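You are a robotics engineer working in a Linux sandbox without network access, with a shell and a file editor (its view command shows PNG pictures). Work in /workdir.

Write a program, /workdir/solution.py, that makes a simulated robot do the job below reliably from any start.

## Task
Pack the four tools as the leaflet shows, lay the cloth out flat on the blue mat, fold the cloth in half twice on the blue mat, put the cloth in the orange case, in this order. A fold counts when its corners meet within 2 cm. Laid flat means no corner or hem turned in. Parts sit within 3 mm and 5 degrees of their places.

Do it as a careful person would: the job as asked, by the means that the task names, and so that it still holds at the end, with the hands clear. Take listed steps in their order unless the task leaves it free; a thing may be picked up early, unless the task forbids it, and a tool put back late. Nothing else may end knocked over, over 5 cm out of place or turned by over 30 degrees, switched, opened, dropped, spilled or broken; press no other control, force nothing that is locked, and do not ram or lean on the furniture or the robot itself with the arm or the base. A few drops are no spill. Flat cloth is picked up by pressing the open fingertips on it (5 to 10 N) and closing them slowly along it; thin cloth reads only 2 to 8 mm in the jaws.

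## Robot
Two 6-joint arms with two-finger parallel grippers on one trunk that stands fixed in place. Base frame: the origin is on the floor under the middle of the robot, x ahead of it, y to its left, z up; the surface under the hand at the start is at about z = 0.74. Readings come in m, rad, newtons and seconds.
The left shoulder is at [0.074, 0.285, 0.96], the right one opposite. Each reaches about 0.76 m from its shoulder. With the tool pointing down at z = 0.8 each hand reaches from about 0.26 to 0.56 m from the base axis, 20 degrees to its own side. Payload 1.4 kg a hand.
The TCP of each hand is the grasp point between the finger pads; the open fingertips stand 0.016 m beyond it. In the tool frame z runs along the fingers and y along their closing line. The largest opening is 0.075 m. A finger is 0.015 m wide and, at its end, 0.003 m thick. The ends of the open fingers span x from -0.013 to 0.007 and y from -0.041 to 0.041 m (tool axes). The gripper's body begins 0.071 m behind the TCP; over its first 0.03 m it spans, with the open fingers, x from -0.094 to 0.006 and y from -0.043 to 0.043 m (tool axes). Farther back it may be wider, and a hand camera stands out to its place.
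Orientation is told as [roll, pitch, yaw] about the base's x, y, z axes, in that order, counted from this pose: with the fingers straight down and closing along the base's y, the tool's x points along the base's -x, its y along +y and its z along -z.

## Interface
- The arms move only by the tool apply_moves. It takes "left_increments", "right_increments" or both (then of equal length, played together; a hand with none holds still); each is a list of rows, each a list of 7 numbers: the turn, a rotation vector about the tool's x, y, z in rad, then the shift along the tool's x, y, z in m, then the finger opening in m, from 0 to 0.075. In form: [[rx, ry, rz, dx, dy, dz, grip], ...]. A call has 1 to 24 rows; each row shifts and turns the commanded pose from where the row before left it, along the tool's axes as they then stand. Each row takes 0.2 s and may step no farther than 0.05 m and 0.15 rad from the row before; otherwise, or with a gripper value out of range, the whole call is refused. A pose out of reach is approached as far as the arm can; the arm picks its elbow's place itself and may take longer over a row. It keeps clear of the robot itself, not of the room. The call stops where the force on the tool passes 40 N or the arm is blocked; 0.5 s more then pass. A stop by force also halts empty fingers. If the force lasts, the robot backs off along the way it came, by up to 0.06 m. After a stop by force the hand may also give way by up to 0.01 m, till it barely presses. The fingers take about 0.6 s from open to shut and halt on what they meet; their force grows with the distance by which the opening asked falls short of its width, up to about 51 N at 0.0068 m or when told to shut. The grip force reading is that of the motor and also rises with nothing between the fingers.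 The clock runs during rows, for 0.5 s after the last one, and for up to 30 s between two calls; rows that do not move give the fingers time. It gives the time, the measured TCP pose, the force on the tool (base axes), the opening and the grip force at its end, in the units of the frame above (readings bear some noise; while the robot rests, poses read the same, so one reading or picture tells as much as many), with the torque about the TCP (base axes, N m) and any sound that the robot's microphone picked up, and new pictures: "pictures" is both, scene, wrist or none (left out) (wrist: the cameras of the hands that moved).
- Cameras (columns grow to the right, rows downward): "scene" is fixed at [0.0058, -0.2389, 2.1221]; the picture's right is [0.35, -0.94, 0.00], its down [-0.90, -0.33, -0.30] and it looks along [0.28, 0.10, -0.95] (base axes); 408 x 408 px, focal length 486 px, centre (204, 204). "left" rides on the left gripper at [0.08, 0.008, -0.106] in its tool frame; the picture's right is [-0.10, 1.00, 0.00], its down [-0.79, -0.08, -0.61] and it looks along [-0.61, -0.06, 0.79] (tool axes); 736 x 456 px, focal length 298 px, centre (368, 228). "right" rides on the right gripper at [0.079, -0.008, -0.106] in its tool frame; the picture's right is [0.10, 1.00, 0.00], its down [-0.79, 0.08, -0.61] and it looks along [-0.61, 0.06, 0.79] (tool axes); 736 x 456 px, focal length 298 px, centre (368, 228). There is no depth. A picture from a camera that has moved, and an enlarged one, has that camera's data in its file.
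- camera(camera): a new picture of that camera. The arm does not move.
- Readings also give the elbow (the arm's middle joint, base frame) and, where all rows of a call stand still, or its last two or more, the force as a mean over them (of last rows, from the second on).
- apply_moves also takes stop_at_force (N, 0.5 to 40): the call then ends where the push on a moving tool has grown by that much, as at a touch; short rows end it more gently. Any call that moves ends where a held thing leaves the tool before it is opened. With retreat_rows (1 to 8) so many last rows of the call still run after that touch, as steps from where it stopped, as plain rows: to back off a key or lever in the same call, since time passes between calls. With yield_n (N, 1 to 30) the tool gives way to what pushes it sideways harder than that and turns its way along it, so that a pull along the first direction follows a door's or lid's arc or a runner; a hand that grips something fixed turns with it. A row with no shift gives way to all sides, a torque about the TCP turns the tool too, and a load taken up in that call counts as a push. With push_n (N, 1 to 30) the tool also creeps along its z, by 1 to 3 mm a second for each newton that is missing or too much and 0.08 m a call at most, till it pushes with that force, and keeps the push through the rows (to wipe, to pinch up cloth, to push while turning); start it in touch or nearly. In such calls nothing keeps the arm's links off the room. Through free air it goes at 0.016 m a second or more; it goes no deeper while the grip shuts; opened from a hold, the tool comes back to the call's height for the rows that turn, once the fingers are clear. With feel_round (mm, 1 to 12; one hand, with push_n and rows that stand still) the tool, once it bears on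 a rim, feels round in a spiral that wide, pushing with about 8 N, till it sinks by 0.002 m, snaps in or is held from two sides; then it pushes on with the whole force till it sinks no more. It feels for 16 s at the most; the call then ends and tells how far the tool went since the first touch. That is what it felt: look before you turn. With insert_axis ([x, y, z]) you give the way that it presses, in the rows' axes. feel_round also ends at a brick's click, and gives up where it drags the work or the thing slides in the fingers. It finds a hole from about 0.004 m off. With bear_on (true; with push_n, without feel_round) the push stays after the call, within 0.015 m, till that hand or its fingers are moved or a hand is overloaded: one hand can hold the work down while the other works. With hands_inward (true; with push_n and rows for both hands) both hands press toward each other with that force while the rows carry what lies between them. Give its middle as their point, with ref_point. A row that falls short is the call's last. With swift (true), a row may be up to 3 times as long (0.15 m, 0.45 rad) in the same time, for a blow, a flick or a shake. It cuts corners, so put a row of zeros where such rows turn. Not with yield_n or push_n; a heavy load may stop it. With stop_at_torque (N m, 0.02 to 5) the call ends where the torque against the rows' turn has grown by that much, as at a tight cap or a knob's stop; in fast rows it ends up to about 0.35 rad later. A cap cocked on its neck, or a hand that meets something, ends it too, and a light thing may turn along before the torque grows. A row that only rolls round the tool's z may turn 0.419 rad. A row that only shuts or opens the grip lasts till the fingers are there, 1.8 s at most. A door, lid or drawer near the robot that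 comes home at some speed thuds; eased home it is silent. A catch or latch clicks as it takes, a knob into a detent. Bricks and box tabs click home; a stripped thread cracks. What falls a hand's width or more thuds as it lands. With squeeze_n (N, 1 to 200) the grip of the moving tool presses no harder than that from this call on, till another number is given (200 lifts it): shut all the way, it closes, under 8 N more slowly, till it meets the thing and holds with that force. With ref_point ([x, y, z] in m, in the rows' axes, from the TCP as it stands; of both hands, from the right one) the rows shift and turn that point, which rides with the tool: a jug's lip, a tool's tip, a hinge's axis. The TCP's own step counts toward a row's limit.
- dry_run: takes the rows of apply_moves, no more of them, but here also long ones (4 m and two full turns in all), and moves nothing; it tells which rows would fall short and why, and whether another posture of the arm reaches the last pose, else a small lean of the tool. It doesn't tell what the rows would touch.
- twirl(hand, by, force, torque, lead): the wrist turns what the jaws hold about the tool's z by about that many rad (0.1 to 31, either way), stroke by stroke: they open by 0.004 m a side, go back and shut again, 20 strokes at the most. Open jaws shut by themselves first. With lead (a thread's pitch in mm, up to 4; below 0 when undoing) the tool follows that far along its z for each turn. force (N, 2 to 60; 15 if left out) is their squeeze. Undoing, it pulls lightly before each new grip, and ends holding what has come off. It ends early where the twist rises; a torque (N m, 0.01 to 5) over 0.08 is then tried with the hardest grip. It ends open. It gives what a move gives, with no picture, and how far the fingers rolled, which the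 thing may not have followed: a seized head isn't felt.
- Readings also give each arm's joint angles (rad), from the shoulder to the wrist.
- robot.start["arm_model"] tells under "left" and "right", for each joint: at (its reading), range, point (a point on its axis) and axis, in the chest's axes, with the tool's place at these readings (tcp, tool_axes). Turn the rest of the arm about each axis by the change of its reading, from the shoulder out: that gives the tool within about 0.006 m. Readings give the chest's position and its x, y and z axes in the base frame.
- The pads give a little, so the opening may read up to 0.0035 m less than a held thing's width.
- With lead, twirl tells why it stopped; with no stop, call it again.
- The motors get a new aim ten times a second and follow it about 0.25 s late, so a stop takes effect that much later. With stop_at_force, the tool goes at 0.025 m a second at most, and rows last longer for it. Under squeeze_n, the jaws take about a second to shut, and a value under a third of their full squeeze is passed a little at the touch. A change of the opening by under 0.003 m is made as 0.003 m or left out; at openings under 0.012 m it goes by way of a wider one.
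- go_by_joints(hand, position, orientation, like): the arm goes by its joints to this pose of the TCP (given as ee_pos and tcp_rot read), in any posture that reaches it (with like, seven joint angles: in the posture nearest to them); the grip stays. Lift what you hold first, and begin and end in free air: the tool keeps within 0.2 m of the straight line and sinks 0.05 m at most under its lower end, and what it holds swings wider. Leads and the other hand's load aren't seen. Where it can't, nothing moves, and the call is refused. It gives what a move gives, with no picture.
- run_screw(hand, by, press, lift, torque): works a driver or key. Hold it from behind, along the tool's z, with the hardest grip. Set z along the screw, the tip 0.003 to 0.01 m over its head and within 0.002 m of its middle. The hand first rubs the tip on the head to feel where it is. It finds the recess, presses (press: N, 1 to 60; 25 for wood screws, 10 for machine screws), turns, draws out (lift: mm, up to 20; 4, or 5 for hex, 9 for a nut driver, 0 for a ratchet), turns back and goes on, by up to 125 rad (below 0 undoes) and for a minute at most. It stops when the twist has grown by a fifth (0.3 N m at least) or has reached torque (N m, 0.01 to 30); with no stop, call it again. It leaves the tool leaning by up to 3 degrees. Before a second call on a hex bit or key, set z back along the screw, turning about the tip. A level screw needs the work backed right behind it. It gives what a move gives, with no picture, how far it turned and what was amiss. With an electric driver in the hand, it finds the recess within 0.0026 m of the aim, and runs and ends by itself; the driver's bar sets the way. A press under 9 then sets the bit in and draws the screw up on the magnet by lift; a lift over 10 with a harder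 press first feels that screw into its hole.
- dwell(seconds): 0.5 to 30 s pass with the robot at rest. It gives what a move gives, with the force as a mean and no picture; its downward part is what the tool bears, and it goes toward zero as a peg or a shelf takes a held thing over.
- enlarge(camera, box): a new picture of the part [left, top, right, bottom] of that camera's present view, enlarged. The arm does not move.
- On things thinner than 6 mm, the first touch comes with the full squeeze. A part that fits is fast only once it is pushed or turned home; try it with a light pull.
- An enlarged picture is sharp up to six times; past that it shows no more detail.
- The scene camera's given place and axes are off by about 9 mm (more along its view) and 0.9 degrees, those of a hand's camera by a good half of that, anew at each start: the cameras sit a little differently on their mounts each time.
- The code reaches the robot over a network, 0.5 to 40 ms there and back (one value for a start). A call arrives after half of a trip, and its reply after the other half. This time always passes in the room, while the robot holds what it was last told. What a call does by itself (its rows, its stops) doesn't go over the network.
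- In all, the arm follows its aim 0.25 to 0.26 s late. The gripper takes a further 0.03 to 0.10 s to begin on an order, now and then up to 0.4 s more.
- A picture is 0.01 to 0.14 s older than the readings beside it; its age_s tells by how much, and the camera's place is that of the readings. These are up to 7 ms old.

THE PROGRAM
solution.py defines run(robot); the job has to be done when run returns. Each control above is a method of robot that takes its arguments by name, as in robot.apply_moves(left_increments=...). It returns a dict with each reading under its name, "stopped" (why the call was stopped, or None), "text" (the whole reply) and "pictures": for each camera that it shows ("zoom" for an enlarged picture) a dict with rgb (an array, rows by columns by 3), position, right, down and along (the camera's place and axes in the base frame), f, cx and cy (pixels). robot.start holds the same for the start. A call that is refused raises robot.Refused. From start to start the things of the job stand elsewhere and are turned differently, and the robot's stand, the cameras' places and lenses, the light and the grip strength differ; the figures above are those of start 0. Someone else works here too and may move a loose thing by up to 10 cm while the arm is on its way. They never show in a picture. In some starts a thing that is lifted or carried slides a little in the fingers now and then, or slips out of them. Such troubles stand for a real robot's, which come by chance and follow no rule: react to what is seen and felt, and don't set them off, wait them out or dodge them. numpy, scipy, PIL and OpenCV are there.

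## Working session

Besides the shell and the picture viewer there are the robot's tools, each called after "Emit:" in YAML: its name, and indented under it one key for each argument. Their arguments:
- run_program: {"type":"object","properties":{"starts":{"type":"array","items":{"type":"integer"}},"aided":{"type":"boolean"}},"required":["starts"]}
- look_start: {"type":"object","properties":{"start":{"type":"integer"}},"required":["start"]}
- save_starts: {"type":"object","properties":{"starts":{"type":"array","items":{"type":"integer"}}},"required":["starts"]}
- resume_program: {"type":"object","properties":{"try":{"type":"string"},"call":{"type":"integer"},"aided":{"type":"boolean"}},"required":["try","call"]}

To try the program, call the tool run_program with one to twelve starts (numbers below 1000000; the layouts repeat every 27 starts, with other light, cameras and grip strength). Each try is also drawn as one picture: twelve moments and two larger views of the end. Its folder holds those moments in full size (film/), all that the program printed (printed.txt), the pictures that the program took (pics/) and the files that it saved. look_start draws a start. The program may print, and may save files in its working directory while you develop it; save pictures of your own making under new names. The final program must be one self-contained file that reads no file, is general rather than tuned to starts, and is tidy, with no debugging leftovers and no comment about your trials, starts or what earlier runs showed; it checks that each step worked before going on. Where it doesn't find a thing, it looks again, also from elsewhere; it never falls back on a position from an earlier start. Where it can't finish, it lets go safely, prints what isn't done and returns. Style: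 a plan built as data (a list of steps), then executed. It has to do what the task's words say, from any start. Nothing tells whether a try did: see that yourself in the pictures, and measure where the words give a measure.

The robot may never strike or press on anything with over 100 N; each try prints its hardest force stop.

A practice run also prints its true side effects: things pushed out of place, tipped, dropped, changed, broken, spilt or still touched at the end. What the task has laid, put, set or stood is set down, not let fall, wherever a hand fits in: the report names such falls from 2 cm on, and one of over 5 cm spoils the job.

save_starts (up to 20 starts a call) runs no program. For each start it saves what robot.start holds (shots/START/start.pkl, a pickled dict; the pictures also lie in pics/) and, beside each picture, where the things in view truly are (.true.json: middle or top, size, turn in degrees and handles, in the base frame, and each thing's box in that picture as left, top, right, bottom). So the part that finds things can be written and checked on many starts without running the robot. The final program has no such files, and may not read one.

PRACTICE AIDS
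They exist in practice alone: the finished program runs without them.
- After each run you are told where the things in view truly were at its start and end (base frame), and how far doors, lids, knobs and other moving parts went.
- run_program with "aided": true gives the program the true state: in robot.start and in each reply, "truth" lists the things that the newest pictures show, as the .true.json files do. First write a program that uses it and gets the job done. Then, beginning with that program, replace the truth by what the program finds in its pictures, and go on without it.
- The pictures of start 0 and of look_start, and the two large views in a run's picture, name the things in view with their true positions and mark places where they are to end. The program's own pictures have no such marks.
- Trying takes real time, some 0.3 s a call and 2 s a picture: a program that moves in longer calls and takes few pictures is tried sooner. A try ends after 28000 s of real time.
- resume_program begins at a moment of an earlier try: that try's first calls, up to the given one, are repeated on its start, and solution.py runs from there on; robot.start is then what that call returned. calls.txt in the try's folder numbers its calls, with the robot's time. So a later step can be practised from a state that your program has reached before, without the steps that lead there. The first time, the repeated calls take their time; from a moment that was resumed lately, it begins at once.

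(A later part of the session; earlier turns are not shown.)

```bash
cd /workdir/dev; cat src/10_geometry.py src/15_shapes.py src/20_vision.py
```

```text
"""Pack the service case, spread the cloth, fold it twice and put it in the case."""
import functools
import itertools

import cv2
import numpy as np
from scipy import ndimage, optimize
from scipy.spatial import cKDTree
from scipy.spatial.transform import Rotation

TABLE_Z = 0.740
MAT_Z = 0.742
MAT_HALF = np.array([0.200, 0.205])
OPEN = 0.075
TIP = 0.016
UP = np.array([0.0, 0.0, 1.0])
SIDE = {"left": 1, "right": -1}
OTHER = {"left": "right", "right": "left"}


class Trouble(Exception):
    """A step did not have the wanted result."""


# ---------------------------------------------------------------- geometry

DOWN = np.diag([-1.0, 1.0, -1.0])


def rot(axis, angle):
    """The rotation about the x, y or z axis (0, 1, 2) by an angle, or one for each of many angles."""
    i, j = (axis + 1) % 3, (axis + 2) % 3
    R = np.zeros(np.shape(angle) + (3, 3))
    R[..., axis, axis] = 1
    R[..., i, i] = R[..., j, j] = np.cos(angle)
    R[..., j, i], R[..., i, j] = np.sin(angle), -np.sin(angle)
    return R


rot_x, rot_y, rot_z = (functools.partial(rot, axis) for axis in range(3))


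def exp_rot(v):
    return cv2.Rodrigues(np.array(v, float))[0]


def log_rot(R):
    return Rotation.from_matrix(R).as_rotvec()


def aim(heading=0.0, tilt=0.0, bank=0.0, spin=0.0):
    """Tool axes with the fingers' wide side to a heading, tilted from the vertical toward it and banked to its left."""
    return rot_z(heading) @ rot_y(-np.asarray(tilt)) @ rot_x(bank) @ rot_z(spin) @ DOWN


def attitude(R):
    """The heading, tilt and bank of tool axes."""
    M = R @ DOWN
    return np.array([bearing(M[:, 0]), np.arcsin(np.clip(M[2, 0], -1, 1)), np.arctan2(M[2, 1], M[2, 2])])


def turned(R, v):
    return (R @ np.asarray(v)[..., None])[..., 0]


def parts(v):
    """The components of a vector or of many vectors, one by one."""
    return np.moveaxis(np.asarray(v, float), -1, 0)


def norm(v):
    return np.linalg.norm(v, axis=-1)


def unit(v):
    v = np.asarray(v, float)
    return v / (norm(v)[..., None] + 1e-12)


def at(xy, z):
    """The point or points xy at the height z."""
    xy = np.asarray(xy, float)[..., :2]
    return np.concatenate([xy, np.broadcast_to(np.asarray(z, float)[..., None], xy.shape[:-1] + (1,))], -1)


def bearing(v):
    return np.arctan2(*parts(v)[1::-1])


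def along(angle):
    return np.stack([np.cos(angle), np.sin(angle)], -1)


def left_of(v):
    return np.stack([-v[..., 1], v[..., 0]], -1)


def wrap(angle, period=2 * np.pi):
    return (angle + period / 2) % period - period / 2


def place(pose, points):
    """Points of a thing that stands at pose = (x, y, yaw), in the base frame."""
    points = np.asarray(points, float)
    n = points.shape[-1]
    return points @ rot_z(pose[2])[:n, :n].T + np.array([pose[0], pose[1], 0.0])[:n]


def rectangle(half):
    return np.array([[-1, -1], [1, -1], [1, 1], [-1, 1]]) * np.asarray(half)


def minimise(cost, seeds, spread, rounds=5, count=100):
    """Search at random around the best so far; cost rates many candidates at once. Gives the best one."""
    draw = np.random.default_rng(0).standard_normal
    tried = np.array(seeds, float)
    for shrink in np.geomspace(1, 0.12, rounds):
        best = tried[np.argsort(cost(tried))[:4]]
        around = best[np.arange(count) % len(best)]
        tried = np.concatenate([best, around + shrink * np.asarray(spread) * draw(around.shape)])
    return tried[np.argmin(cost(tried))]


# -------------------------------------------------------------- kinematics

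JOINT_LOW = np.array([-2.583, -1.536, 0.035, -1.536, 0.035, -2.059])
JOINT_HIGH = np.array([3.019, 2.059, 3.054, 1.536, 3.107, 2.059])
UPPER_ARM, FOREARM, WRIST = 0.264, np.array([0.245, 0.0, 0.06]), 0.074
WRIST_TO_TCP = np.array([0.044, 0.0, 0.1663])


def shoulder(hand):
    return np.array([0.06, 0.3 * SIDE[hand], 0.96])


def forward(hand, q):
    """TCP position, tool axes, and a point on and the direction of each joint's axis, of one posture or many."""
    s, q = SIDE[hand], parts(q)
    R = rot_z(-s * q[0])
    points, axes = [np.broadcast_to(shoulder(hand), R.shape[:-1])], [-s * R[..., 2]]
    for link, turn in (([0.02, 0, 0], q[1]), ([0, 0, UPPER_ARM], q[2] - np.pi / 2), (FOREARM, q[3] - np.pi / 2)):
        points.append(points[-1] + R @ link)
        axes.append(R[..., 1])
        R = R @ rot_y(turn)
    points += [points[-1] - WRIST * R[..., 2]] * 2
    axes.append(s * R[..., 0])
    R = R @ rot_x(s * (q[4] - np.pi / 2))
    axes.append(s * R[..., 2])
    R = R @ rot_z(s * q[5]) @ DOWN
    return points[-1] + R @ WRIST_TO_TCP, R, np.stack(points, -2), np.stack(axes, -2)


def inverse(hand, p, R):
    """Elbow-up joint angles for one tool pose or many; one that is too far gets an overstretched elbow."""
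    s = SIDE[hand]
    w = p - R @ WRIST_TO_TCP - shoulder(hand)
    heading = bearing(w)
    M = rot_z(-heading) @ R @ DOWN
    pitch = np.arctan2(M[..., 0, 2], M[..., 2, 2])
    x = norm(w[..., :2]) - 0.02 + WRIST * np.sin(pitch)
    z = w[..., 2] + WRIST * np.cos(pitch)
    fore = norm(FOREARM)
    wanted = (x * x + z * z - UPPER_ARM ** 2 - fore ** 2) / (2 * UPPER_ARM * fore)
    c = np.clip(wanted, -1, 1)
    bend = np.arccos(c)
    lift = np.arctan2(x, z) - np.arctan2(fore * np.sin(bend), UPPER_ARM + fore * c)
    elbow = bend + np.arctan2(FOREARM[2], FOREARM[0]) + c - wanted
    return np.stack([-s * heading, lift, elbow, pitch + np.pi - lift - elbow,
                     np.pi / 2 - s * np.arcsin(np.clip(M[..., 1, 2], -1, 1)),
                     s * np.arctan2(M[..., 1, 0], M[..., 1, 1])], -1)


def joint_room(q):
    """How far a posture is from the nearest joint limit and from the stretched elbow."""
    return np.minimum(np.minimum(q - JOINT_LOW, JOINT_HIGH - q).min(-1), (q[..., 2] - 0.40) / 2)


def gravity_torque(hand, q):
    p, R, points, axes = forward(hand, q)
    base, upper, elbow, fore, wrist, _ = np.moveaxis(points, -2, 0)
    centres = np.stack([base, (upper + elbow) / 2, (elbow + fore) / 2, wrist, wrist + 0.03 * R[..., 2],
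                        p + R @ [-0.035, 0, -0.1]], -2)
    borne = np.triu(np.ones((6, 6))) * -9.81 * np.array([0, 1.2, 1.0, 0.45, 0.4, 0.7])
    lever = borne @ centres - points * borne.sum(1)[:, None]
    return lever[..., 1] * axes[..., 0] - lever[..., 0] * axes[..., 1]


# ------------------------------------------------------------------ shapes

def box(xs, ys, zs):
    return np.array([[x, y, z] for x in xs for y in ys for z in zs], float)


# Cross-sections of a finger: z, least x, greatest x, thickness.
FINGER = ((0.016, -0.007, 0.008, 0.003), (0.0, -0.013, 0.008, 0.006), (-0.02, -0.030, 0.008, 0.012),
          (-0.036, -0.055, 0.008, 0.019), (-0.048, -0.094, 0.008, 0.024), (-0.064, -0.094, 0.008, 0.028))
HAND_BODY = [box((-0.094, 0.004), (-0.045, 0.045), (-0.058, -0.075)),
             box((-0.090, 0.000), (-0.043, 0.043), (-0.075, -0.098)),
             box((-0.075, -0.013), (-0.031, 0.031), (-0.098, -0.200))]
HAND_CAMERA = [box((-0.020, 0.080), (-0.012, 0.012), (-0.115, -0.130)),
               box((0.070, 0.104), (-0.022, 0.022), (-0.103, -0.138))]
HAND_BALLS = np.array([[0, 0, 0.004, 0.013], [-0.008, 0, -0.018, 0.018], [-0.02, 0, -0.042, 0.026],
                       [-0.048, 0, -0.05, 0.02], [-0.078, 0.02, -0.056, 0.016], [-0.078, -0.02, -0.056, 0.016],
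                       [-0.044, 0, -0.125, 0.034], [-0.044, 0, -0.16, 0.038], [0.087, 0, -0.12, 0.024]]
                      + [[x, 0, -0.122, 0.014] for x in (0, 0.028, 0.056)]
                      + [[x, y, -0.078, 0.024] for x in (-0.076, -0.045, -0.012) for y in (-0.024, 0.024)])
WRIST_BALLS = np.array([[-0.039, 0, 0, 0.046], [0, 0, 0, 0.038], [0, 0, 0.04, 0.035]]
                       + [[x, y, 0.07, 0.024] for x, y in ((0.016, 0), (-0.016, 0), (0, 0.016), (0, -0.016))])
BALL_RADII = np.r_[HAND_BALLS[:, 3], WRIST_BALLS[:, 3], [0.047] * 8, [0.05] * 5]
HAND_CORNERS = np.vstack([box((-0.094, 0.008), (-0.05, 0.05), (-0.05,)), HAND_CAMERA[1]])
PLATFORM = box((-0.155, 0.155), (-0.47, 0.47), (0.79, 0.865))
LATTICE = np.array([np.einsum("i,j,k->ijk", [1 - a, a], [1 - b, b], [1 - c, c]).ravel()
                    for a, b, c in box(np.linspace(0, 1, 4), (0, 0.5, 1), (0, 0.5, 1))])


def finger_solids(opening):
    solids = []
    for side in (-1, 1):
        rings = [box((low, high), (side * opening / 2, side * (opening / 2 + thick)), (z,))
                 for z, low, high, thick in FINGER]
        solids += [np.stack(pair, 1).reshape(8, 3) for pair in zip(rings, rings[1:])]
    return solids


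@functools.lru_cache(maxsize=None)
def hand_points(opening_mm):
    return np.vstack([LATTICE @ solid for solid in finger_solids(opening_mm / 1000) + HAND_BODY + HAND_CAMERA])


def carried(points, p, R):
    """Points given in the tool frame, at one tool pose or at each of many."""
    return points @ R.swapaxes(-1, -2) + p[..., None, :]


def link_balls(p, R, joints, axes):
    """Centres of the balls that cover an arm from its fingertips to its shoulder."""
    _, upper, elbow, fore, wrist, _ = np.moveaxis(joints, -2, 0)
    down, side = (wrist - fore) / WRIST, axes[..., 3, :]
    return np.concatenate([carried(HAND_BALLS[:, :3], p, R),
                           carried(WRIST_BALLS[:, :3], wrist, np.stack([down, side, np.cross(down, side)], -1)),
                           np.linspace(fore, elbow, 8, axis=-2), np.linspace(elbow, upper, 6, axis=-2)[..., 1:, :]], -2)


def ball_gap(first, second, radii):
    """The least gap between two sets of balls, given the sums of their radii."""
    first, second = first.astype(np.float32), second.astype(np.float32)
    squares = (first ** 2).sum(-1)[..., None] + (second ** 2).sum(-1)[..., None, :] - 2 * first @ second.swapaxes(-1, -2)
    return (np.sqrt(np.abs(squares)) - np.float32(radii)).min((-1, -2))


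class Block:
    """An upright obstacle: a box at pose (x, y, yaw), rounded by radius; its -x face may lean back."""

    def __init__(self, pose, half, top, bottom=TABLE_Z, radius=0.0, lean=0.0):
        self.pose, self.half, self.top, self.bottom = np.array(pose, float), np.array(half, float), top, bottom
        self.radius, self.lean = radius, lean

    def distance(self, points):
        local = (points[..., :2] - self.pose[:2]) @ rot_z(self.pose[2])[:2, :2]
        z = points[..., 2]
        beyond = np.abs(local) - self.half
        if self.lean:
            face = (-self.half[0] - local[..., 0]) * np.cos(self.lean) + (z - self.bottom) * np.sin(self.lean)
            beyond[..., 0] = np.maximum(beyond[..., 0], face)
        flat = norm(np.maximum(beyond, 0)) + np.minimum(beyond.max(-1), 0) - self.radius
        rise = np.maximum(z - self.top, self.bottom - z)
        return np.hypot(np.maximum(flat, 0), np.maximum(rise, 0)) + np.minimum(np.maximum(flat, rise), 0)


# ---------------------------------------------------------------- pictures

class View:
    """A picture with the best known pose of its camera."""

    def __init__(self, picture, gain=None):
        rgb = picture["rgb"].astype(np.float32)
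        self.gain = white_balance(rgb) if gain is None else gain
        self.rgb = cv2.GaussianBlur(rgb * self.gain, (0, 0), 0.7)
        self.size = np.array(rgb.shape[1::-1])
        self.f = float(picture["f"])
        self.centre = np.array([picture["cx"], picture["cy"]], float) - 0.5
        self.p = np.array(picture["position"], float)
        self.R = Rotation.from_matrix(np.array([picture[k] for k in ("right", "down", "along")]).T).as_matrix()
        self.blocked = np.zeros(rgb.shape[:2], bool)

    def pixels(self, points):
        x = (np.asarray(points) - self.p) @ self.R
        return self.f * x[..., :2] / np.maximum(x[..., 2:], 1e-3) + self.centre

    def sight(self, pixels):
        """Lines of sight in the camera's axes, with a depth of one."""
        return at((np.asarray(pixels, float) - self.centre) / self.f, 1.0)

    def on_level(self, pixels, z):
        rays = self.sight(pixels) @ self.R.T
        return self.p + rays * ((z - self.p[2]) / np.minimum(rays[..., 2], -1e-3))[..., None]

    def sample(self, image, pixels, outside=0.0):
        where = [pixels[..., 1], pixels[..., 0]]
        if image.ndim == 3:
            return np.stack([self.sample(image[..., k], pixels, outside) for k in range(image.shape[2])], -1)
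        return ndimage.map_coordinates(image.view(np.uint8) if image.dtype == bool else image, where,
                                       output=np.float32, order=1, cval=outside)

    def free(self, pixels):
        return self.sample(self.blocked, pixels, 1.0) < 0.01

    def shadow(self, solids):
        """The mask of the pixels that convex solids cover."""
        mask = np.zeros(self.size[::-1], np.uint8)
        for solid in solids:
            depth = (solid - self.p) @ self.R[:, 2] - 0.005
            front, back = np.flatnonzero(depth > 0), np.flatnonzero(depth <= 0)
            cuts = [solid[i] + (solid[j] - solid[i]) * depth[i] / (depth[i] - depth[j]) for i in front for j in back]
            if len(front):
                corners = np.clip(self.pixels(np.vstack([solid[front]] + cuts)), -3e4, 3e4)
                cv2.fillConvexPoly(mask, cv2.convexHull(np.round(corners).astype(np.int32)), 1)
        return mask > 0

    def shift(self, twist):
        self.p = self.p + twist[:3]
        self.R = exp_rot(twist[3:]) @ self.R


def white_balance(rgb):
    """Channel gains that make the table and the walls a neutral grey."""
    px = rgb[::4, ::4].reshape(-1, 3)
    px = px[(px.min(1) > 60) & (px.max(1) < 245)]
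    gain = np.ones(3, np.float32)
    for spread in (0.3, 0.15):
        scaled = px * gain
        grey = px[np.ptp(scaled, axis=1) < spread * scaled.max(1)]
        if len(grey) > 50:
            gain = 1 / np.median(grey / grey.mean(1, keepdims=True), 0)
    return gain.astype(np.float32)


def contrast(a, b):
    return (a - b) / (a + b + 10)


def is_mat(rgb):
    r, g, b = np.moveaxis(rgb, -1, 0)
    return (contrast(b, r) > 0.22) & (contrast(g, r) > 0.09) & (b > 40)


def is_table(rgb):
    return (rgb.min(-1) > 62) & (np.ptp(rgb, axis=-1) < 0.22 * rgb.max(-1))


def is_cloth(rgb):
    r, g, b = np.moveaxis(rgb, -1, 0)
    return (contrast(g, b) > 0.2) & (g > 0.72 * r) & (g < 1.15 * r)


def is_yellowish(rgb):
    r, g, b = np.moveaxis(rgb, -1, 0)
    return (g > 1.5 * b) & (g > 0.6 * r)


def is_orange(rgb):
    r, g, b = np.moveaxis(rgb, -1, 0)
    return (contrast(r, b) > 0.25) & (g < 0.7 * r) & (g - b > 0.14 * (r - b))


def grown(mask, pixels):
    """A mask grown by so many pixels, or shrunk if they are below zero."""
    size = 2 * int(round(abs(pixels))) + 1
    disc = cv2.getStructuringElement(cv2.MORPH_ELLIPSE, (size, size))
    return (cv2.dilate if pixels > 0 else cv2.erode)(mask.astype(np.uint8), disc) > 0


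def patches(mask, least):
    """The connected patches of a mask with at least so many pixels, largest first."""
    count, labels, stats, _ = cv2.connectedComponentsWithStats(mask.astype(np.uint8))
    order = sorted(range(1, count), key=lambda i: -stats[i, 4])
    return [labels == i for i in order if stats[i, 4] >= least]


def outline(mask, step=1):
    """Outer boundary pixels of a mask and their outward normals."""
    contours, _ = cv2.findContours(mask.astype(np.uint8), cv2.RETR_EXTERNAL, cv2.CHAIN_APPROX_NONE)
    if not contours:
        return np.zeros((0, 2)), np.zeros((0, 2))
    points = np.vstack([c[::step, 0] for c in contours])
    soft = cv2.GaussianBlur(mask.astype(np.float32), (0, 0), 2.5)
    slope = np.dstack([cv2.Sobel(soft, cv2.CV_32F, 1, 0), cv2.Sobel(soft, cv2.CV_32F, 0, 1)])
    return points.astype(float), -unit(slope[points[:, 1], points[:, 0]])


def steepest(profiles, offsets):
    """Where along each profile its values fall fastest, and by how much they fall there."""
    fall = profiles[:, :-1] - profiles[:, 1:]
    middles = (offsets[:-1] + offsets[1:]) / 2
    near = np.abs(middles - middles[fall.argmax(1)][:, None]) <= 4 * (offsets[1] - offsets[0])
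    weights = np.maximum(fall - 0.3 * fall.max(1, keepdims=True), 0) * near
    return weights @ middles / (weights.sum(1) + 1e-9), (fall * near).sum(1)


def mat_border(view):
    """Pixels where the mat meets the bare table, and their outward normals."""
    mask = sum(patches(is_mat(view.rgb) & ~view.blocked, 600), np.zeros(view.blocked.shape, int))
    points, normals = outline(mask, 3)
    offsets = np.arange(-5, 5.1, 0.5)
    line = points[:, None] + offsets[:, None] * normals[:, None]
    colours = view.sample(view.rgb, line)
    good = is_table(colours[:, -3:].mean(1)) & view.free(line).all(1)
    shift, _ = steepest(colours[..., 2] - colours[..., 0], offsets)
    return (points + shift[:, None] * normals)[good], normals[good]


def border_on_table(view, border):
    points, normals = border
    spots = view.on_level(points, MAT_Z)[:, :2]
    ahead = view.on_level(points + left_of(normals), MAT_Z)[:, :2]
    return spots, left_of(unit(ahead - spots))


def find_mat(views):
    """The mat's rough pose (x, y, yaw), or None if too little of its border is in view."""
    spots, normals = map(np.vstack, zip(*[border_on_table(v, mat_border(v)) for v in views]))
    near = norm(spots) < 1.0
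    spots, normals = spots[near], normals[near]
    if len(spots) < 40:
        return None
    yaw = np.angle(np.exp(4j * np.arctan2(normals[:, 1], normals[:, 0])).sum()) / 4
    middle = []
    for axis, half in zip((along(yaw), left_of(along(yaw))), MAT_HALF):
        facing = normals @ axis
        votes = (spots @ axis - np.sign(facing) * half)[np.abs(facing) > 0.97]
        if len(votes) < 15:
            return None
        support = (np.abs(votes - votes[:, None]) < 0.02).sum(1)
        middle.append(np.median(votes[np.abs(votes - votes[support.argmax()]) < 0.05]))
    return np.r_[place((0, 0, yaw), middle), yaw]


def line_misfit(view, sights, starts, ends):
    """Distances (px) of lines of sight from projected edges, and their slopes by the camera's twist."""
    plane = np.cross(starts - view.p, ends - view.p)
    scale = view.f / norm((plane @ view.R)[:, :2])
    rays = sights @ view.R.T
    slopes = np.hstack([np.cross(rays, ends - starts), np.cross(rays, plane)])
    return (plane * rays).sum(1) * scale, slopes * scale[:, None]


def register(view, mat, spread):
    """Move a view's camera till the mat's border fits; spread is the covariance of its pose before.

    Returns the information matrix and the gradient that the border gives, or None.
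    """
    border = mat_border(view)
    if len(border[0]) < 25:
        return None
    corners = at(place(mat, rectangle(MAT_HALF)), MAT_Z)
    outward = -left_of(unit(np.roll(corners, -1, 0) - corners)[:, :2])
    sights = view.sight(border[0])
    prior, moved, before = np.linalg.inv(spread), np.zeros(6), (view.p, view.R)
    first = 3 * view.f * np.sqrt(np.trace(spread[3:, 3:]))
    for scale in np.r_[np.geomspace(max(first / 2, 2), 1, 8), 1, 1]:
        spots, normals = border_on_table(view, border)
        side = (normals @ outward.T).argmax(1)
        misfit, slopes = line_misfit(view, sights, corners[side], corners[(side + 1) % 4])
        weights = ((normals * outward[side]).sum(1) > 0.9) / (1 + (misfit / scale) ** 2) ** 2 / (1.5 * scale) ** 2
        information, gradient = slopes.T @ (slopes * weights[:, None]), slopes.T @ (weights * misfit)
        step = -np.linalg.solve(information + prior, gradient + prior @ moved)
        view.shift(step)
        moved += step
    if (np.abs(misfit) < 1).sum() < max(25, 0.4 * len(misfit)) or moved @ prior @ moved > 60:
        view.p, view.R = before
        return None
    return information, gradient + information @ step
```

```bash
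cd /workdir/dev; cat src/30_arm.py src/40_rig.py
```

```text
# ------------------------------------------------------------- calibration

OFFSET, SAG, BASE_SHIFT, BASE_TURN, MOUNT_SHIFT, MOUNT_TURN = (
    slice(0, 6), slice(6, 12), slice(12, 15), slice(15, 18), slice(18, 21), slice(21, 24))
MODEL_MEAN = np.r_[np.zeros(6), np.radians([0, 0.05, 0.1, 0.22, 0.3, 0]), 0, 0, 0, 0, -0.017, 0, np.zeros(6)]
MODEL_SPREAD = np.r_[np.radians([1, 1, 1, 2.5, 2.5, 3]), np.radians([0.01, 0.05, 0.15, 0.2, 0.4, 0.05]),
                     0.025, 0.025, 0.008, 0.006, 0.006, 0.04, [0.006] * 3, [0.008] * 3]
VIEW_SPREAD = np.diag(np.r_[[0.0006] * 3, [0.002] * 3] ** 2)
STIFFNESS = np.array([80, 80, 80, 12, 12, 12.0])
PLAY_BY_TRAVEL = np.radians([-0.12, 0, 0, 0, -0.04, -0.05])
PLAY_BY_WEIGHT = np.radians([0, 0, 0, 0.12, 0.09, 0.1])


class Arm:
    """One arm: its readings, its command, and a model of where its hand and camera truly are."""

    def __init__(self, hand, start):
        self.hand = hand
        self.model = MODEL_MEAN.copy()
        self.spread = np.diag(MODEL_SPREAD ** 2)
        self.sightings = []
        self.tip_sights = None
        self.travel = np.zeros(6)
        self.q = None
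        self.read(start)
        self.command = self.reading
        self.grip = min(self.opening, OPEN)
        camera = View(start["pictures"][hand])
        self.gain = camera.gain
        p, R = self.reading
        self.mount = R.T @ (camera.p - p), R.T @ camera.R

    def read(self, reply):
        hand = self.hand
        self.reading = (np.array(reply[hand + "_ee_pos"], float),
                        Rotation.from_euler("xyz", reply[hand + "_tcp_rot"]).as_matrix() @ DOWN)
        q = inverse(hand, *self.reading)
        if joint_room(q) < -0.05:
            q = np.delete(reply[hand + "_joint angles"], 2)
        if self.q is not None:
            self.travel = np.clip(self.travel + (q - self.q) / 0.003, -1, 1)
        self.q = q
        self.opening = reply[hand + "_opening"]
        self.force = np.array(reply.get(hand + "_mean force", reply[hand + "_contact_force"]), float)

    def slack(self, q, travel):
        torque = gravity_torque(self.hand, q)
        return (self.model[OFFSET] + self.model[SAG] * torque + PLAY_BY_TRAVEL * travel
                + PLAY_BY_WEIGHT * np.tanh(torque / 0.05))

    def true_pose(self, q, travel=0):
        p, R, points, axes = forward(self.hand, q + self.slack(q, travel))
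        turn, base = exp_rot(self.model[BASE_TURN]), shoulder(self.hand)
        shift = base + self.model[BASE_SHIFT] - turn @ base
        return p @ turn.T + shift, turn @ R, points @ turn.T + shift, axes @ turn.T

    @property
    def pose(self):
        return self.true_pose(self.q, self.travel)[:2]

    def joints_for(self, p, R):
        """The joint readings at which the hand truly has a pose."""
        turn, base = exp_rot(self.model[BASE_TURN]), shoulder(self.hand)
        q = inverse(self.hand, base + (p - base - self.model[BASE_SHIFT]) @ turn, turn.T @ R)
        return q - self.slack(q - self.model[OFFSET], 0)

    def strained(self, q, force):
        """The posture to command so that the soft arm, held up in the posture q, pushes with its fingertips."""
        p, R, points, axes = forward(self.hand, q)
        return q + np.cross(axes, (p + TIP * R[..., 2])[..., None, :] - points) @ force / STIFFNESS

    def pressing(self, p, R, newtons, sideways=(0.0, 0.0)):
        return self.true_pose(self.strained(self.joints_for(p, R), at(sideways, -newtons)))[:2]

    @property
    def holding(self):
        return self.grip == 0 and self.opening > 0.0006

    @property
    def tip(self):
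        p, R = self.pose
        return p + TIP * R[:, 2]

    @property
    def balls(self):
        return link_balls(*self.true_pose(self.q))

    def solids(self, with_camera):
        p, R = self.pose
        return [s @ R.T + p for s in finger_solids(self.opening) + HAND_BODY + HAND_CAMERA * with_camera]

    def lens(self):
        """The camera's place and axes in the tool frame."""
        return self.mount[0] + self.model[MOUNT_SHIFT], exp_rot(self.model[MOUNT_TURN]) @ self.mount[1]

    def camera(self, q, travel):
        """The camera's true pose and the slopes of that pose by the model's values."""
        p, R, points, axes = self.true_pose(q, travel)
        lens_p, lens_R = self.lens()
        eye = p + R @ lens_p
        slopes = np.zeros((6, len(self.model)))
        slopes[:, OFFSET] = np.hstack([np.cross(axes, eye - points), axes]).T
        slopes[:, SAG] = slopes[:, OFFSET] * gravity_torque(self.hand, q)
        slopes[:3, BASE_SHIFT] = np.eye(3)
        slopes[:, BASE_TURN] = np.hstack([np.cross(np.eye(3), eye - points[0]), np.eye(3)]).T
        slopes[:3, MOUNT_SHIFT] = slopes[3:, MOUNT_TURN] = R
        return eye, R @ lens_R, slopes

    def learn(self, view, evidence):
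        """Take in a view that was registered on the mat."""
        information, gradient = evidence
        soften = np.linalg.inv(np.eye(6) + information @ VIEW_SPREAD)
        self.sightings.append((self.q, self.travel, view.p, view.R, soften @ information, soften @ gradient))
        self.refit()

    def refit(self):
        for _ in range(3):
            normal = np.diag(MODEL_SPREAD ** -2.0)
            pull = normal @ (self.model - MODEL_MEAN)
            for q, travel, seen_p, seen_R, information, gradient in self.sightings:
                p, R, slopes = self.camera(q, travel)
                gap = np.r_[p - seen_p, log_rot(R @ seen_R.T)]
                normal += slopes.T @ information @ slopes
                pull += slopes.T @ (information @ gap + gradient)
            self.spread = np.linalg.inv(normal)
            self.model = self.model - self.spread @ pull


# ------------------------------------------------------------------ motion

class Rig:
    """Moves and looks in true coordinates."""

    def __init__(self, robot):
        self.robot = robot
        self.arms = {hand: Arm(hand, robot.start) for hand in SIDE}
        self.mat = None
        self.blocks = {"platform": Block((0, 0, 0), (0.155, 0.47), 0.865, 0.79),
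                       "trunk": Block((0, 0, 0), (0.11, 0.17), 1.05, 0.79)}
        self.reply = robot.start
        DBG.start(self)  #dbg

    def send(self, rows, **options):
        """Play rows for one or both hands; tell whether all of them ran."""
        count = len(next(iter(rows.values())))
        for first in range(0, count, 24):
            chunk = {hand + "_increments": rows[hand][first:first + 24] for hand in rows}
            self.reply = self.robot.apply_moves(pictures="none", **chunk, **options)
            for arm in self.arms.values():
                arm.read(self.reply)
            if self.reply["stopped"] or any("out of reach" in key for key in self.reply):
                return False
        return True

    def follow(self, tracks, rest=0, **options):
        """Follow lists of (reading position, reading axes, opening), one list a hand."""
        rows = {}
        for hand, track in tracks.items():
            arm = self.arms[hand]
            rows[hand] = []
            for p, R, grip in track + track[-1:] * rest:
                last_p, last_R = arm.command
                rows[hand].append([*map(float, log_rot(last_R.T @ R)), *map(float, last_R.T @ (p - last_p)),
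                                   float(np.clip(grip, 0, OPEN))])
                arm.command, arm.grip = (p, R), grip
        complete = self.send(rows, **options)
        if not complete:
            for hand in tracks:
                self.arms[hand].command = self.arms[hand].reading
        return complete

    def trace(self, stops, step=0.035, rows=1, **options):
        """Take hands straight from stop to stop; each maps a hand to its true (position, axes, opening or None)."""
        tracks = {hand: [] for hand in stops[0]}
        last = {hand: (*self.arms[hand].command, self.arms[hand].grip) for hand in tracks}
        for stop in stops:
            ways, count = {}, rows
            for hand, (p, R, grip) in stop.items():
                before, q = last[hand], self.arms[hand].joints_for(np.asarray(p, float), R)
                if joint_room(q) < -0.02:
                    raise Trouble("a pose is out of the %s arm's reach" % hand)
                last[hand] = (*forward(hand, q)[:2], before[2] if grip is None else grip)
                shift, turn = last[hand][0] - before[0], log_rot(before[1].T @ last[hand][1])
                ways[hand] = before, shift, turn, last[hand][2] - before[2]
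                count = max(count, int(np.ceil(max(norm(shift) / step, norm(turn) / 0.14))))
            for hand, ((p, R, grip), shift, turn, widening) in ways.items():
                tracks[hand] += [(p + u * shift, R @ exp_rot(u * turn), grip + u * widening)
                                 for u in np.linspace(0, 1, count + 1)[1:]]
        return self.follow(tracks, **options)

    def go(self, hand, p, R, grip=None, **options):
        return self.trace([{hand: (p, R, grip)}], **options)

    def set_grip(self, hand, grip, rows=1, **options):
        arm = self.arms[hand]
        return self.follow({hand: [(*arm.command, width) for width in np.linspace(arm.grip, grip, rows + 1)[1:]]},
                           **options)

    def settle(self, poses, within=0.0008, tries=4):
        """Correct the commands till the hands truly rest at their poses."""
        for _ in range(tries):
            tracks = {}
            for hand, (p, R) in poses.items():
                arm = self.arms[hand]
                shift, turn = p - arm.pose[0], log_rot(R @ arm.pose[1].T)
                DBG.log("settle", hand, np.round(shift * 1000, 1), np.round(np.degrees(turn), 1))  #dbg
                if norm(shift) > within or norm(turn) > 20 * within:
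                    share = min(0.9, 0.03 / (norm(shift) + 1e-9), 0.1 / (norm(turn) + 1e-9))
                    tracks[hand] = [(arm.command[0] + share * shift, exp_rot(share * turn) @ arm.command[1], arm.grip)]
            if not tracks:
                break
            self.follow(tracks)

    def look(self, hand, window=None, learn=True):
        """A picture from a hand's camera, placed by the arm's model and, where it shows, by the mat."""
        arm = self.arms[hand]
        if window is None:
            picture = self.robot.camera(camera=hand)["pictures"][hand]
        else:
            picture = self.robot.enlarge(camera=hand, box=[int(round(b)) for b in window])["pictures"]["zoom"]
        view = View(picture, arm.gain)
        view.p, view.R, slopes = arm.camera(arm.q, arm.travel)
        other = self.arms[OTHER[hand]]
        links = [centre + box(*[(-radius, radius)] * 3) * 0.8 for centre, radius in zip(other.balls, BALL_RADII)]
        solids = arm.solids(False) + other.solids(True) + links[len(HAND_BALLS):] + [PLATFORM]
        view.blocked = grown(view.shadow(solids), view.f / 45)
        if learn and window is None and self.mat is not None:
            before = view.p, view.R  #dbg
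            evidence = register(view, self.mat, slopes @ arm.spread @ slopes.T + 2 * VIEW_SPREAD)
            DBG.log("register", hand, evidence is not None, np.round((view.p - before[0]) * 1000, 1), np.round(np.degrees(log_rot(view.R @ before[1].T)), 2))  #dbg
            if evidence:
                arm.learn(view, evidence)
        DBG.view(hand, view, picture)  #dbg
        return view

    def room(self, pose, balls, opening, skip):
        """The least gap between an arm, in each of many postures, and the things around it, itself included."""
        p, R, joints, _ = pose
        count = len(HAND_BALLS)
        own = np.concatenate([balls[:, -6:], joints[:, :1], joints[:, :1] - 0.08 * UP], 1)
        gap = np.minimum(ball_gap(balls[:, :count], own, BALL_RADII[:count, None] + 0.045),
                         carried(HAND_CORNERS, p, R)[..., 2].min(1) - MAT_Z + 0.008)
        for name, block in self.blocks.items():
            if name not in skip:
                gaps = block.distance(balls[:, :-3]) - BALL_RADII[:-3]
                of_hand = gaps[:, :count].min(1)
                near = of_hand < 0.025 + opening / 2
                of_hand[near] = block.distance(carried(hand_points(round(opening * 1000)), p[near], R[near])).min(1)
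                gap = np.min([gap, of_hand, gaps[:, count:].min(1)], 0)
        return gap

    def gaps(self, postures, opening, skip=()):
        """For many postures of one arm or both: each arm's room, and the gap between the arms.

        The robot keeps its arms apart where it reckons them to be, so that gap counts too.
        """
        found, balls = [], {}
        for hand, arm in self.arms.items():
            q = np.reshape(postures.get(hand, arm.q), (-1, 6))
            pose = arm.true_pose(q)
            balls[hand] = np.array([link_balls(*pose), link_balls(*forward(hand, q))])
            if hand in postures:
                found.append(self.room(pose, balls[hand][0], opening, skip))
        if not set(skip) & set(SIDE):
            found.append(ball_gap(*balls.values(), BALL_RADII[:, None] + BALL_RADII).min(0))
        return np.stack(found, -1).reshape(next(iter(postures.values())).shape[:-1] + (-1,))

    def lack(self, postures, opening, skip=(), gap=0.018, slack=0.07):
        """How much postures lack room or reach: zero if they have plenty, one if they have none to spare."""
        reach = np.stack([joint_room(q) for q in postures.values()], -1)
        return norm(np.maximum(1 - np.concatenate([self.gaps(postures, opening, skip) / gap, reach / slack], -1), 0))

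    def posed(self, wishes, last=None, opening=0.0, **options):
        """Poses for {hand: (fingertips, attitude)} that have room, with attitudes near these and the last ones.

        Gives the poses by hand, and how much they lack room.
        """
        tips, wanted = (np.array(values, float) for values in zip(*wishes.values()))
        last = np.array([attitude((last[hand] if last else self.arms[hand].pose)[1]) for hand in wishes])
        last[:, 0] = wanted[:, 0] + wrap(last[:, 0] - wanted[:, 0])

        def poses(angles):
            axes = aim(*parts(angles))
            return {hand: (tips[k] - TIP * axes[..., k, :, 2], axes[..., k, :, :]) for k, hand in enumerate(wishes)}

        def lack(angles):
            return self.lack({hand: self.arms[hand].joints_for(*pose) for hand, pose in poses(angles).items()},
                             opening, **options)

        def cost(angles):
            return ((angles - wanted) ** 2 + 0.5 * (angles - last) ** 2).sum((1, 2)) + 6 * lack(angles) ** 2

        best = minimise(cost, np.linspace(wanted, last, 4), 0.3)
        return poses(best), lack(best)

    def carry(self, stops, grip=None, skip=(), **options):
        """Take hands through stops of {hand: (fingertips, attitude)}, leaning and turning them where room needs it."""
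        goals, poses = [], None
        for stop in stops:
            poses, lack = self.posed(stop, poses, max(grip or 0, *(self.arms[hand].grip for hand in stop)), skip=skip)
            if lack > 0.7: DBG.log("tight", round(lack, 2), {h: (np.round(g[0], 3).tolist(), np.round(np.degrees(attitude(g[1]))).tolist(), round(joint_room(self.arms[h].joints_for(*g)), 2)) for h, g in poses.items()}, np.round(self.gaps({h: self.arms[h].joints_for(*g) for h, g in poses.items()}, 0), 3))  #dbg
            if lack > 1.5:
                raise Trouble("the arms have no room for a move")
            goals.append({hand: (*pose, grip) for hand, pose in poses.items()})
        for _ in range(3):
            if self.trace(goals, **options):
                return
            away = [sum(norm(p - self.arms[hand].pose[0]) for hand, (p, _, _) in goal.items()) for goal in goals]
            goals = goals[min(int(np.argmin(away)) + 1, len(goals) - 1):]
        raise Trouble("the arms were stopped on their way")

    def shift(self, hands, *steps, **options):
        """Move fingertips to offsets from where they are, keeping the hands' attitudes where there is room."""
        now = {hand: (self.arms[hand].tip, attitude(self.arms[hand].pose[1])) for hand in hands}
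        self.carry([{hand: (tip + step, angles) for hand, (tip, angles) in now.items()} for step in steps], **options)

    def viewpoint(self, hand, points, distances, upright=1.0, away_from=(), lowest=0.84, count=4000):
        """A tool pose from which the hand's camera sees points well, from other directions than the given eyes."""
        arm = self.arms[hand]
        points = np.asarray(points, float)
        middle = points.mean(0)
        lens_p, lens_R = arm.lens()
        draw = np.random.default_rng(len(away_from)).uniform
        heading = bearing(middle - shoulder(hand)) + draw(-1.0, 1.0, count)
        angles = np.c_[heading, -draw(-0.5, 1.2, count), draw(-1.3, 1.3, count) * draw(0, 1, count)]
        axes = Rotation.from_euler("ZYZ", angles).as_matrix() @ DOWN
        camera = View({"rgb": np.zeros((456, 736, 3)), "f": 297.6, "cx": 368, "cy": 228, "position": lens_p,
                       **dict(zip(("right", "down", "along"), lens_R.T))}, 1.0)
        camera.blocked = grown(camera.shadow(finger_solids(arm.grip) + HAND_BODY), 12)
        spot = lens_p + unit(camera.sight(draw((200, 30), (536, 260), (count, 2))) @ lens_R.T) * draw(
            *distances, (count, 1))
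        tcp = middle - np.einsum("nij,nj->ni", axes, spot)
        eyes = tcp + axes @ lens_p
        pixels = camera.pixels(np.einsum("nji,nmj->nmi", axes, points - tcp[:, None]))
        seen = camera.free(pixels) & ((pixels > 12) & (pixels < camera.size - 12)).all(-1)
        rays = unit(points - eyes[:, None])
        ledge = (PLATFORM[-1, 2] - eyes[:, None, 2]) / np.minimum(rays[..., 2], -1e-3)
        seen &= (eyes[:, None, 0] + ledge * rays[..., 0] > PLATFORM[-1, 0] + 0.01) | (points[:, 2] > PLATFORM[-1, 2])
        for centre, radius in zip(self.arms[OTHER[hand]].balls, BALL_RADII):
            depth = np.einsum("nmi,ni->nm", rays, centre - eyes)
            seen &= (norm(centre - eyes)[:, None] ** 2 - depth ** 2 > radius ** 2) | (depth < 0)
        score = (4 * seen.mean(1) + 2 * upright * -rays[..., 2].mean(1) - 0.5 * norm(eyes - middle) / distances[1]
                 - 0.3 * norm(tcp - arm.pose[0]) - 0.1 * np.abs(angles[:, 2]))
        for eye in away_from:
            score += 2 * np.minimum(norm(unit(eyes - middle) - unit(eye - middle)), 0.5)
        postures = arm.joints_for(tcp, axes)
        order = [i for i in np.argsort(-score) if tcp[i, 2] > lowest and joint_room(postures[i]) > 0.05]
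        for first in range(0, len(order), 100):
            some = np.array(order[first:first + 100])
            for i in some[self.gaps({hand: postures[some]}, arm.grip).min(1) > 0.03]:
                DBG.log("viewpoint", hand, np.round(tcp[i], 2), np.round(angles[i], 2), seen[i].mean())  #dbg
                return tcp[i], axes[i]
        raise Trouble("no place to look from")

    def route(self, goals, opening):
        """Postures, by step and hand, that lead through free air to the goals' poses; None if no way is found."""
        arms = [self.arms[hand] for hand in goals]
        start = np.array([inverse(arm.hand, *arm.command) for arm in arms])
        end = np.array([arm.joints_for(np.asarray(p, float), R) for arm, (p, R, _) in zip(arms, goals.values())])

        def way(detours, count):
            bends = np.maximum(1 - 3 * np.abs(np.linspace(0, 1, count)[:, None] - [1 / 3, 2 / 3]), 0)
            return np.linspace(start, end, count) + np.einsum("ck,...khj->...chj", bends, detours)

        def spare(postures):
            """How far each step is from having too little room, which may be less near a tight start or end."""
            by_hand = dict(zip(goals, np.moveaxis(postures, -2, 0)))
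            heights = [self.arms[hand].true_pose(q)[0][..., 2:] - MAT_Z - 0.035 for hand, q in by_hand.items()]
            gaps = np.concatenate([self.gaps(by_hand, opening), joint_room(postures) / 2, *heights], -1)
            run = 0.04 * np.cumsum(np.abs(np.diff(postures, axis=-3, prepend=postures[..., :1, :, :])).max((-1, -2)), -1)
            need = np.minimum(gaps[..., :1, :] + run[..., None], gaps[..., -1:, :] + (run[..., -1:] - run)[..., None])
            return (gaps - np.minimum(need, 0.025) + 0.004).min(-1), gaps.min(-1)

        def cost(detours):
            postures = way(detours, 22)
            length = norm(np.diff(postures, axis=1) * [1.5, 1.5, 1.5, 1, 1, 0.7]).max(-1).sum(-1)
            return length + 60 * np.maximum(-spare(postures)[0], 0).sum(-1)

        best = np.zeros((2,) + start.shape)
        if spare(way(best, 40))[0].min() < 0:
            lifts = np.array([[inverse(arm.hand, forward(arm.hand, q)[0] + 0.03 * UP, forward(arm.hand, q)[1]) - q
                               for arm, q in zip(arms, postures)] for postures in (start, end)]).clip(-0.2, 0.2)
            waits = np.array([start - end, end - start]) / 3
            seeds = [high * lifts + waits * np.reshape(wait, (2, 1, 1)) for high in (0, 1.5, 3, 5)
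                     for wait in itertools.product((0, 1), repeat=2)]
            for spread in (0.15, 0.5):
                best = minimise(cost, seeds + [best], spread, rounds=4, count=40)
                if spare(way(best, 40))[0].min() > -0.006:
                    break
        postures = way(best, 121)
        margin, gaps = spare(postures)
        DBG.log("travel", list(goals), round(np.abs(best).max(), 2), round(margin.min(), 3), round(gaps.min(), 3))  #dbg
        return postures if margin.min() > -0.012 and gaps.min() > min(0.003, gaps[[0, -1]].min() - 0.006) else None

    def travel(self, goals, rest=0, parking=False):
        """Take hands through free air to their true (position, axes, opening or None), keeping clear of things."""
        grips = {hand: self.arms[hand].grip if grip is None else grip for hand, (_, _, grip) in goals.items()}
        for attempt in range(3):
            postures = self.route(goals, max(*grips.values(), *(self.arms[hand].grip for hand in goals)))
            if postures is None:
                idle = [hand for hand in SIDE if not self.arms[hand].holding and (len(goals) == 2 or hand not in goals)]
                if attempt >= len(idle) or parking:
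                    break
                self.park(idle[attempt])
                continue
            poses = [forward(hand, postures[:, k])[:2] for k, hand in enumerate(goals)]
            picked = [0]
            for i in range(1, len(postures)):
                if i + 1 == len(postures) or any(
                        norm(p[i + 1] - p[picked[-1]]) > 0.046 or norm(log_rot(R[picked[-1]].T @ R[i + 1])) > 0.145
                        for p, R in poses):
                    picked.append(i)
            if self.follow({hand: [(p[i], R[i], grips[hand]) for i in picked[1:]] for hand, (p, R) in zip(goals, poses)},
                           rest=rest):
                return
        raise Trouble("no clear way for the %s arm" % " and ".join(goals))

    def park(self, hand):
        self.travel({hand: (np.array([0.3, 0.42 * SIDE[hand], 1.0]), aim(0.3 * SIDE[hand], 0.3), None)}, parking=True)

    def survey(self, hand, points, distances, **options):
        self.travel({hand: (*self.viewpoint(hand, points, distances, **options), None)}, rest=1)
        return self.look(hand)
```

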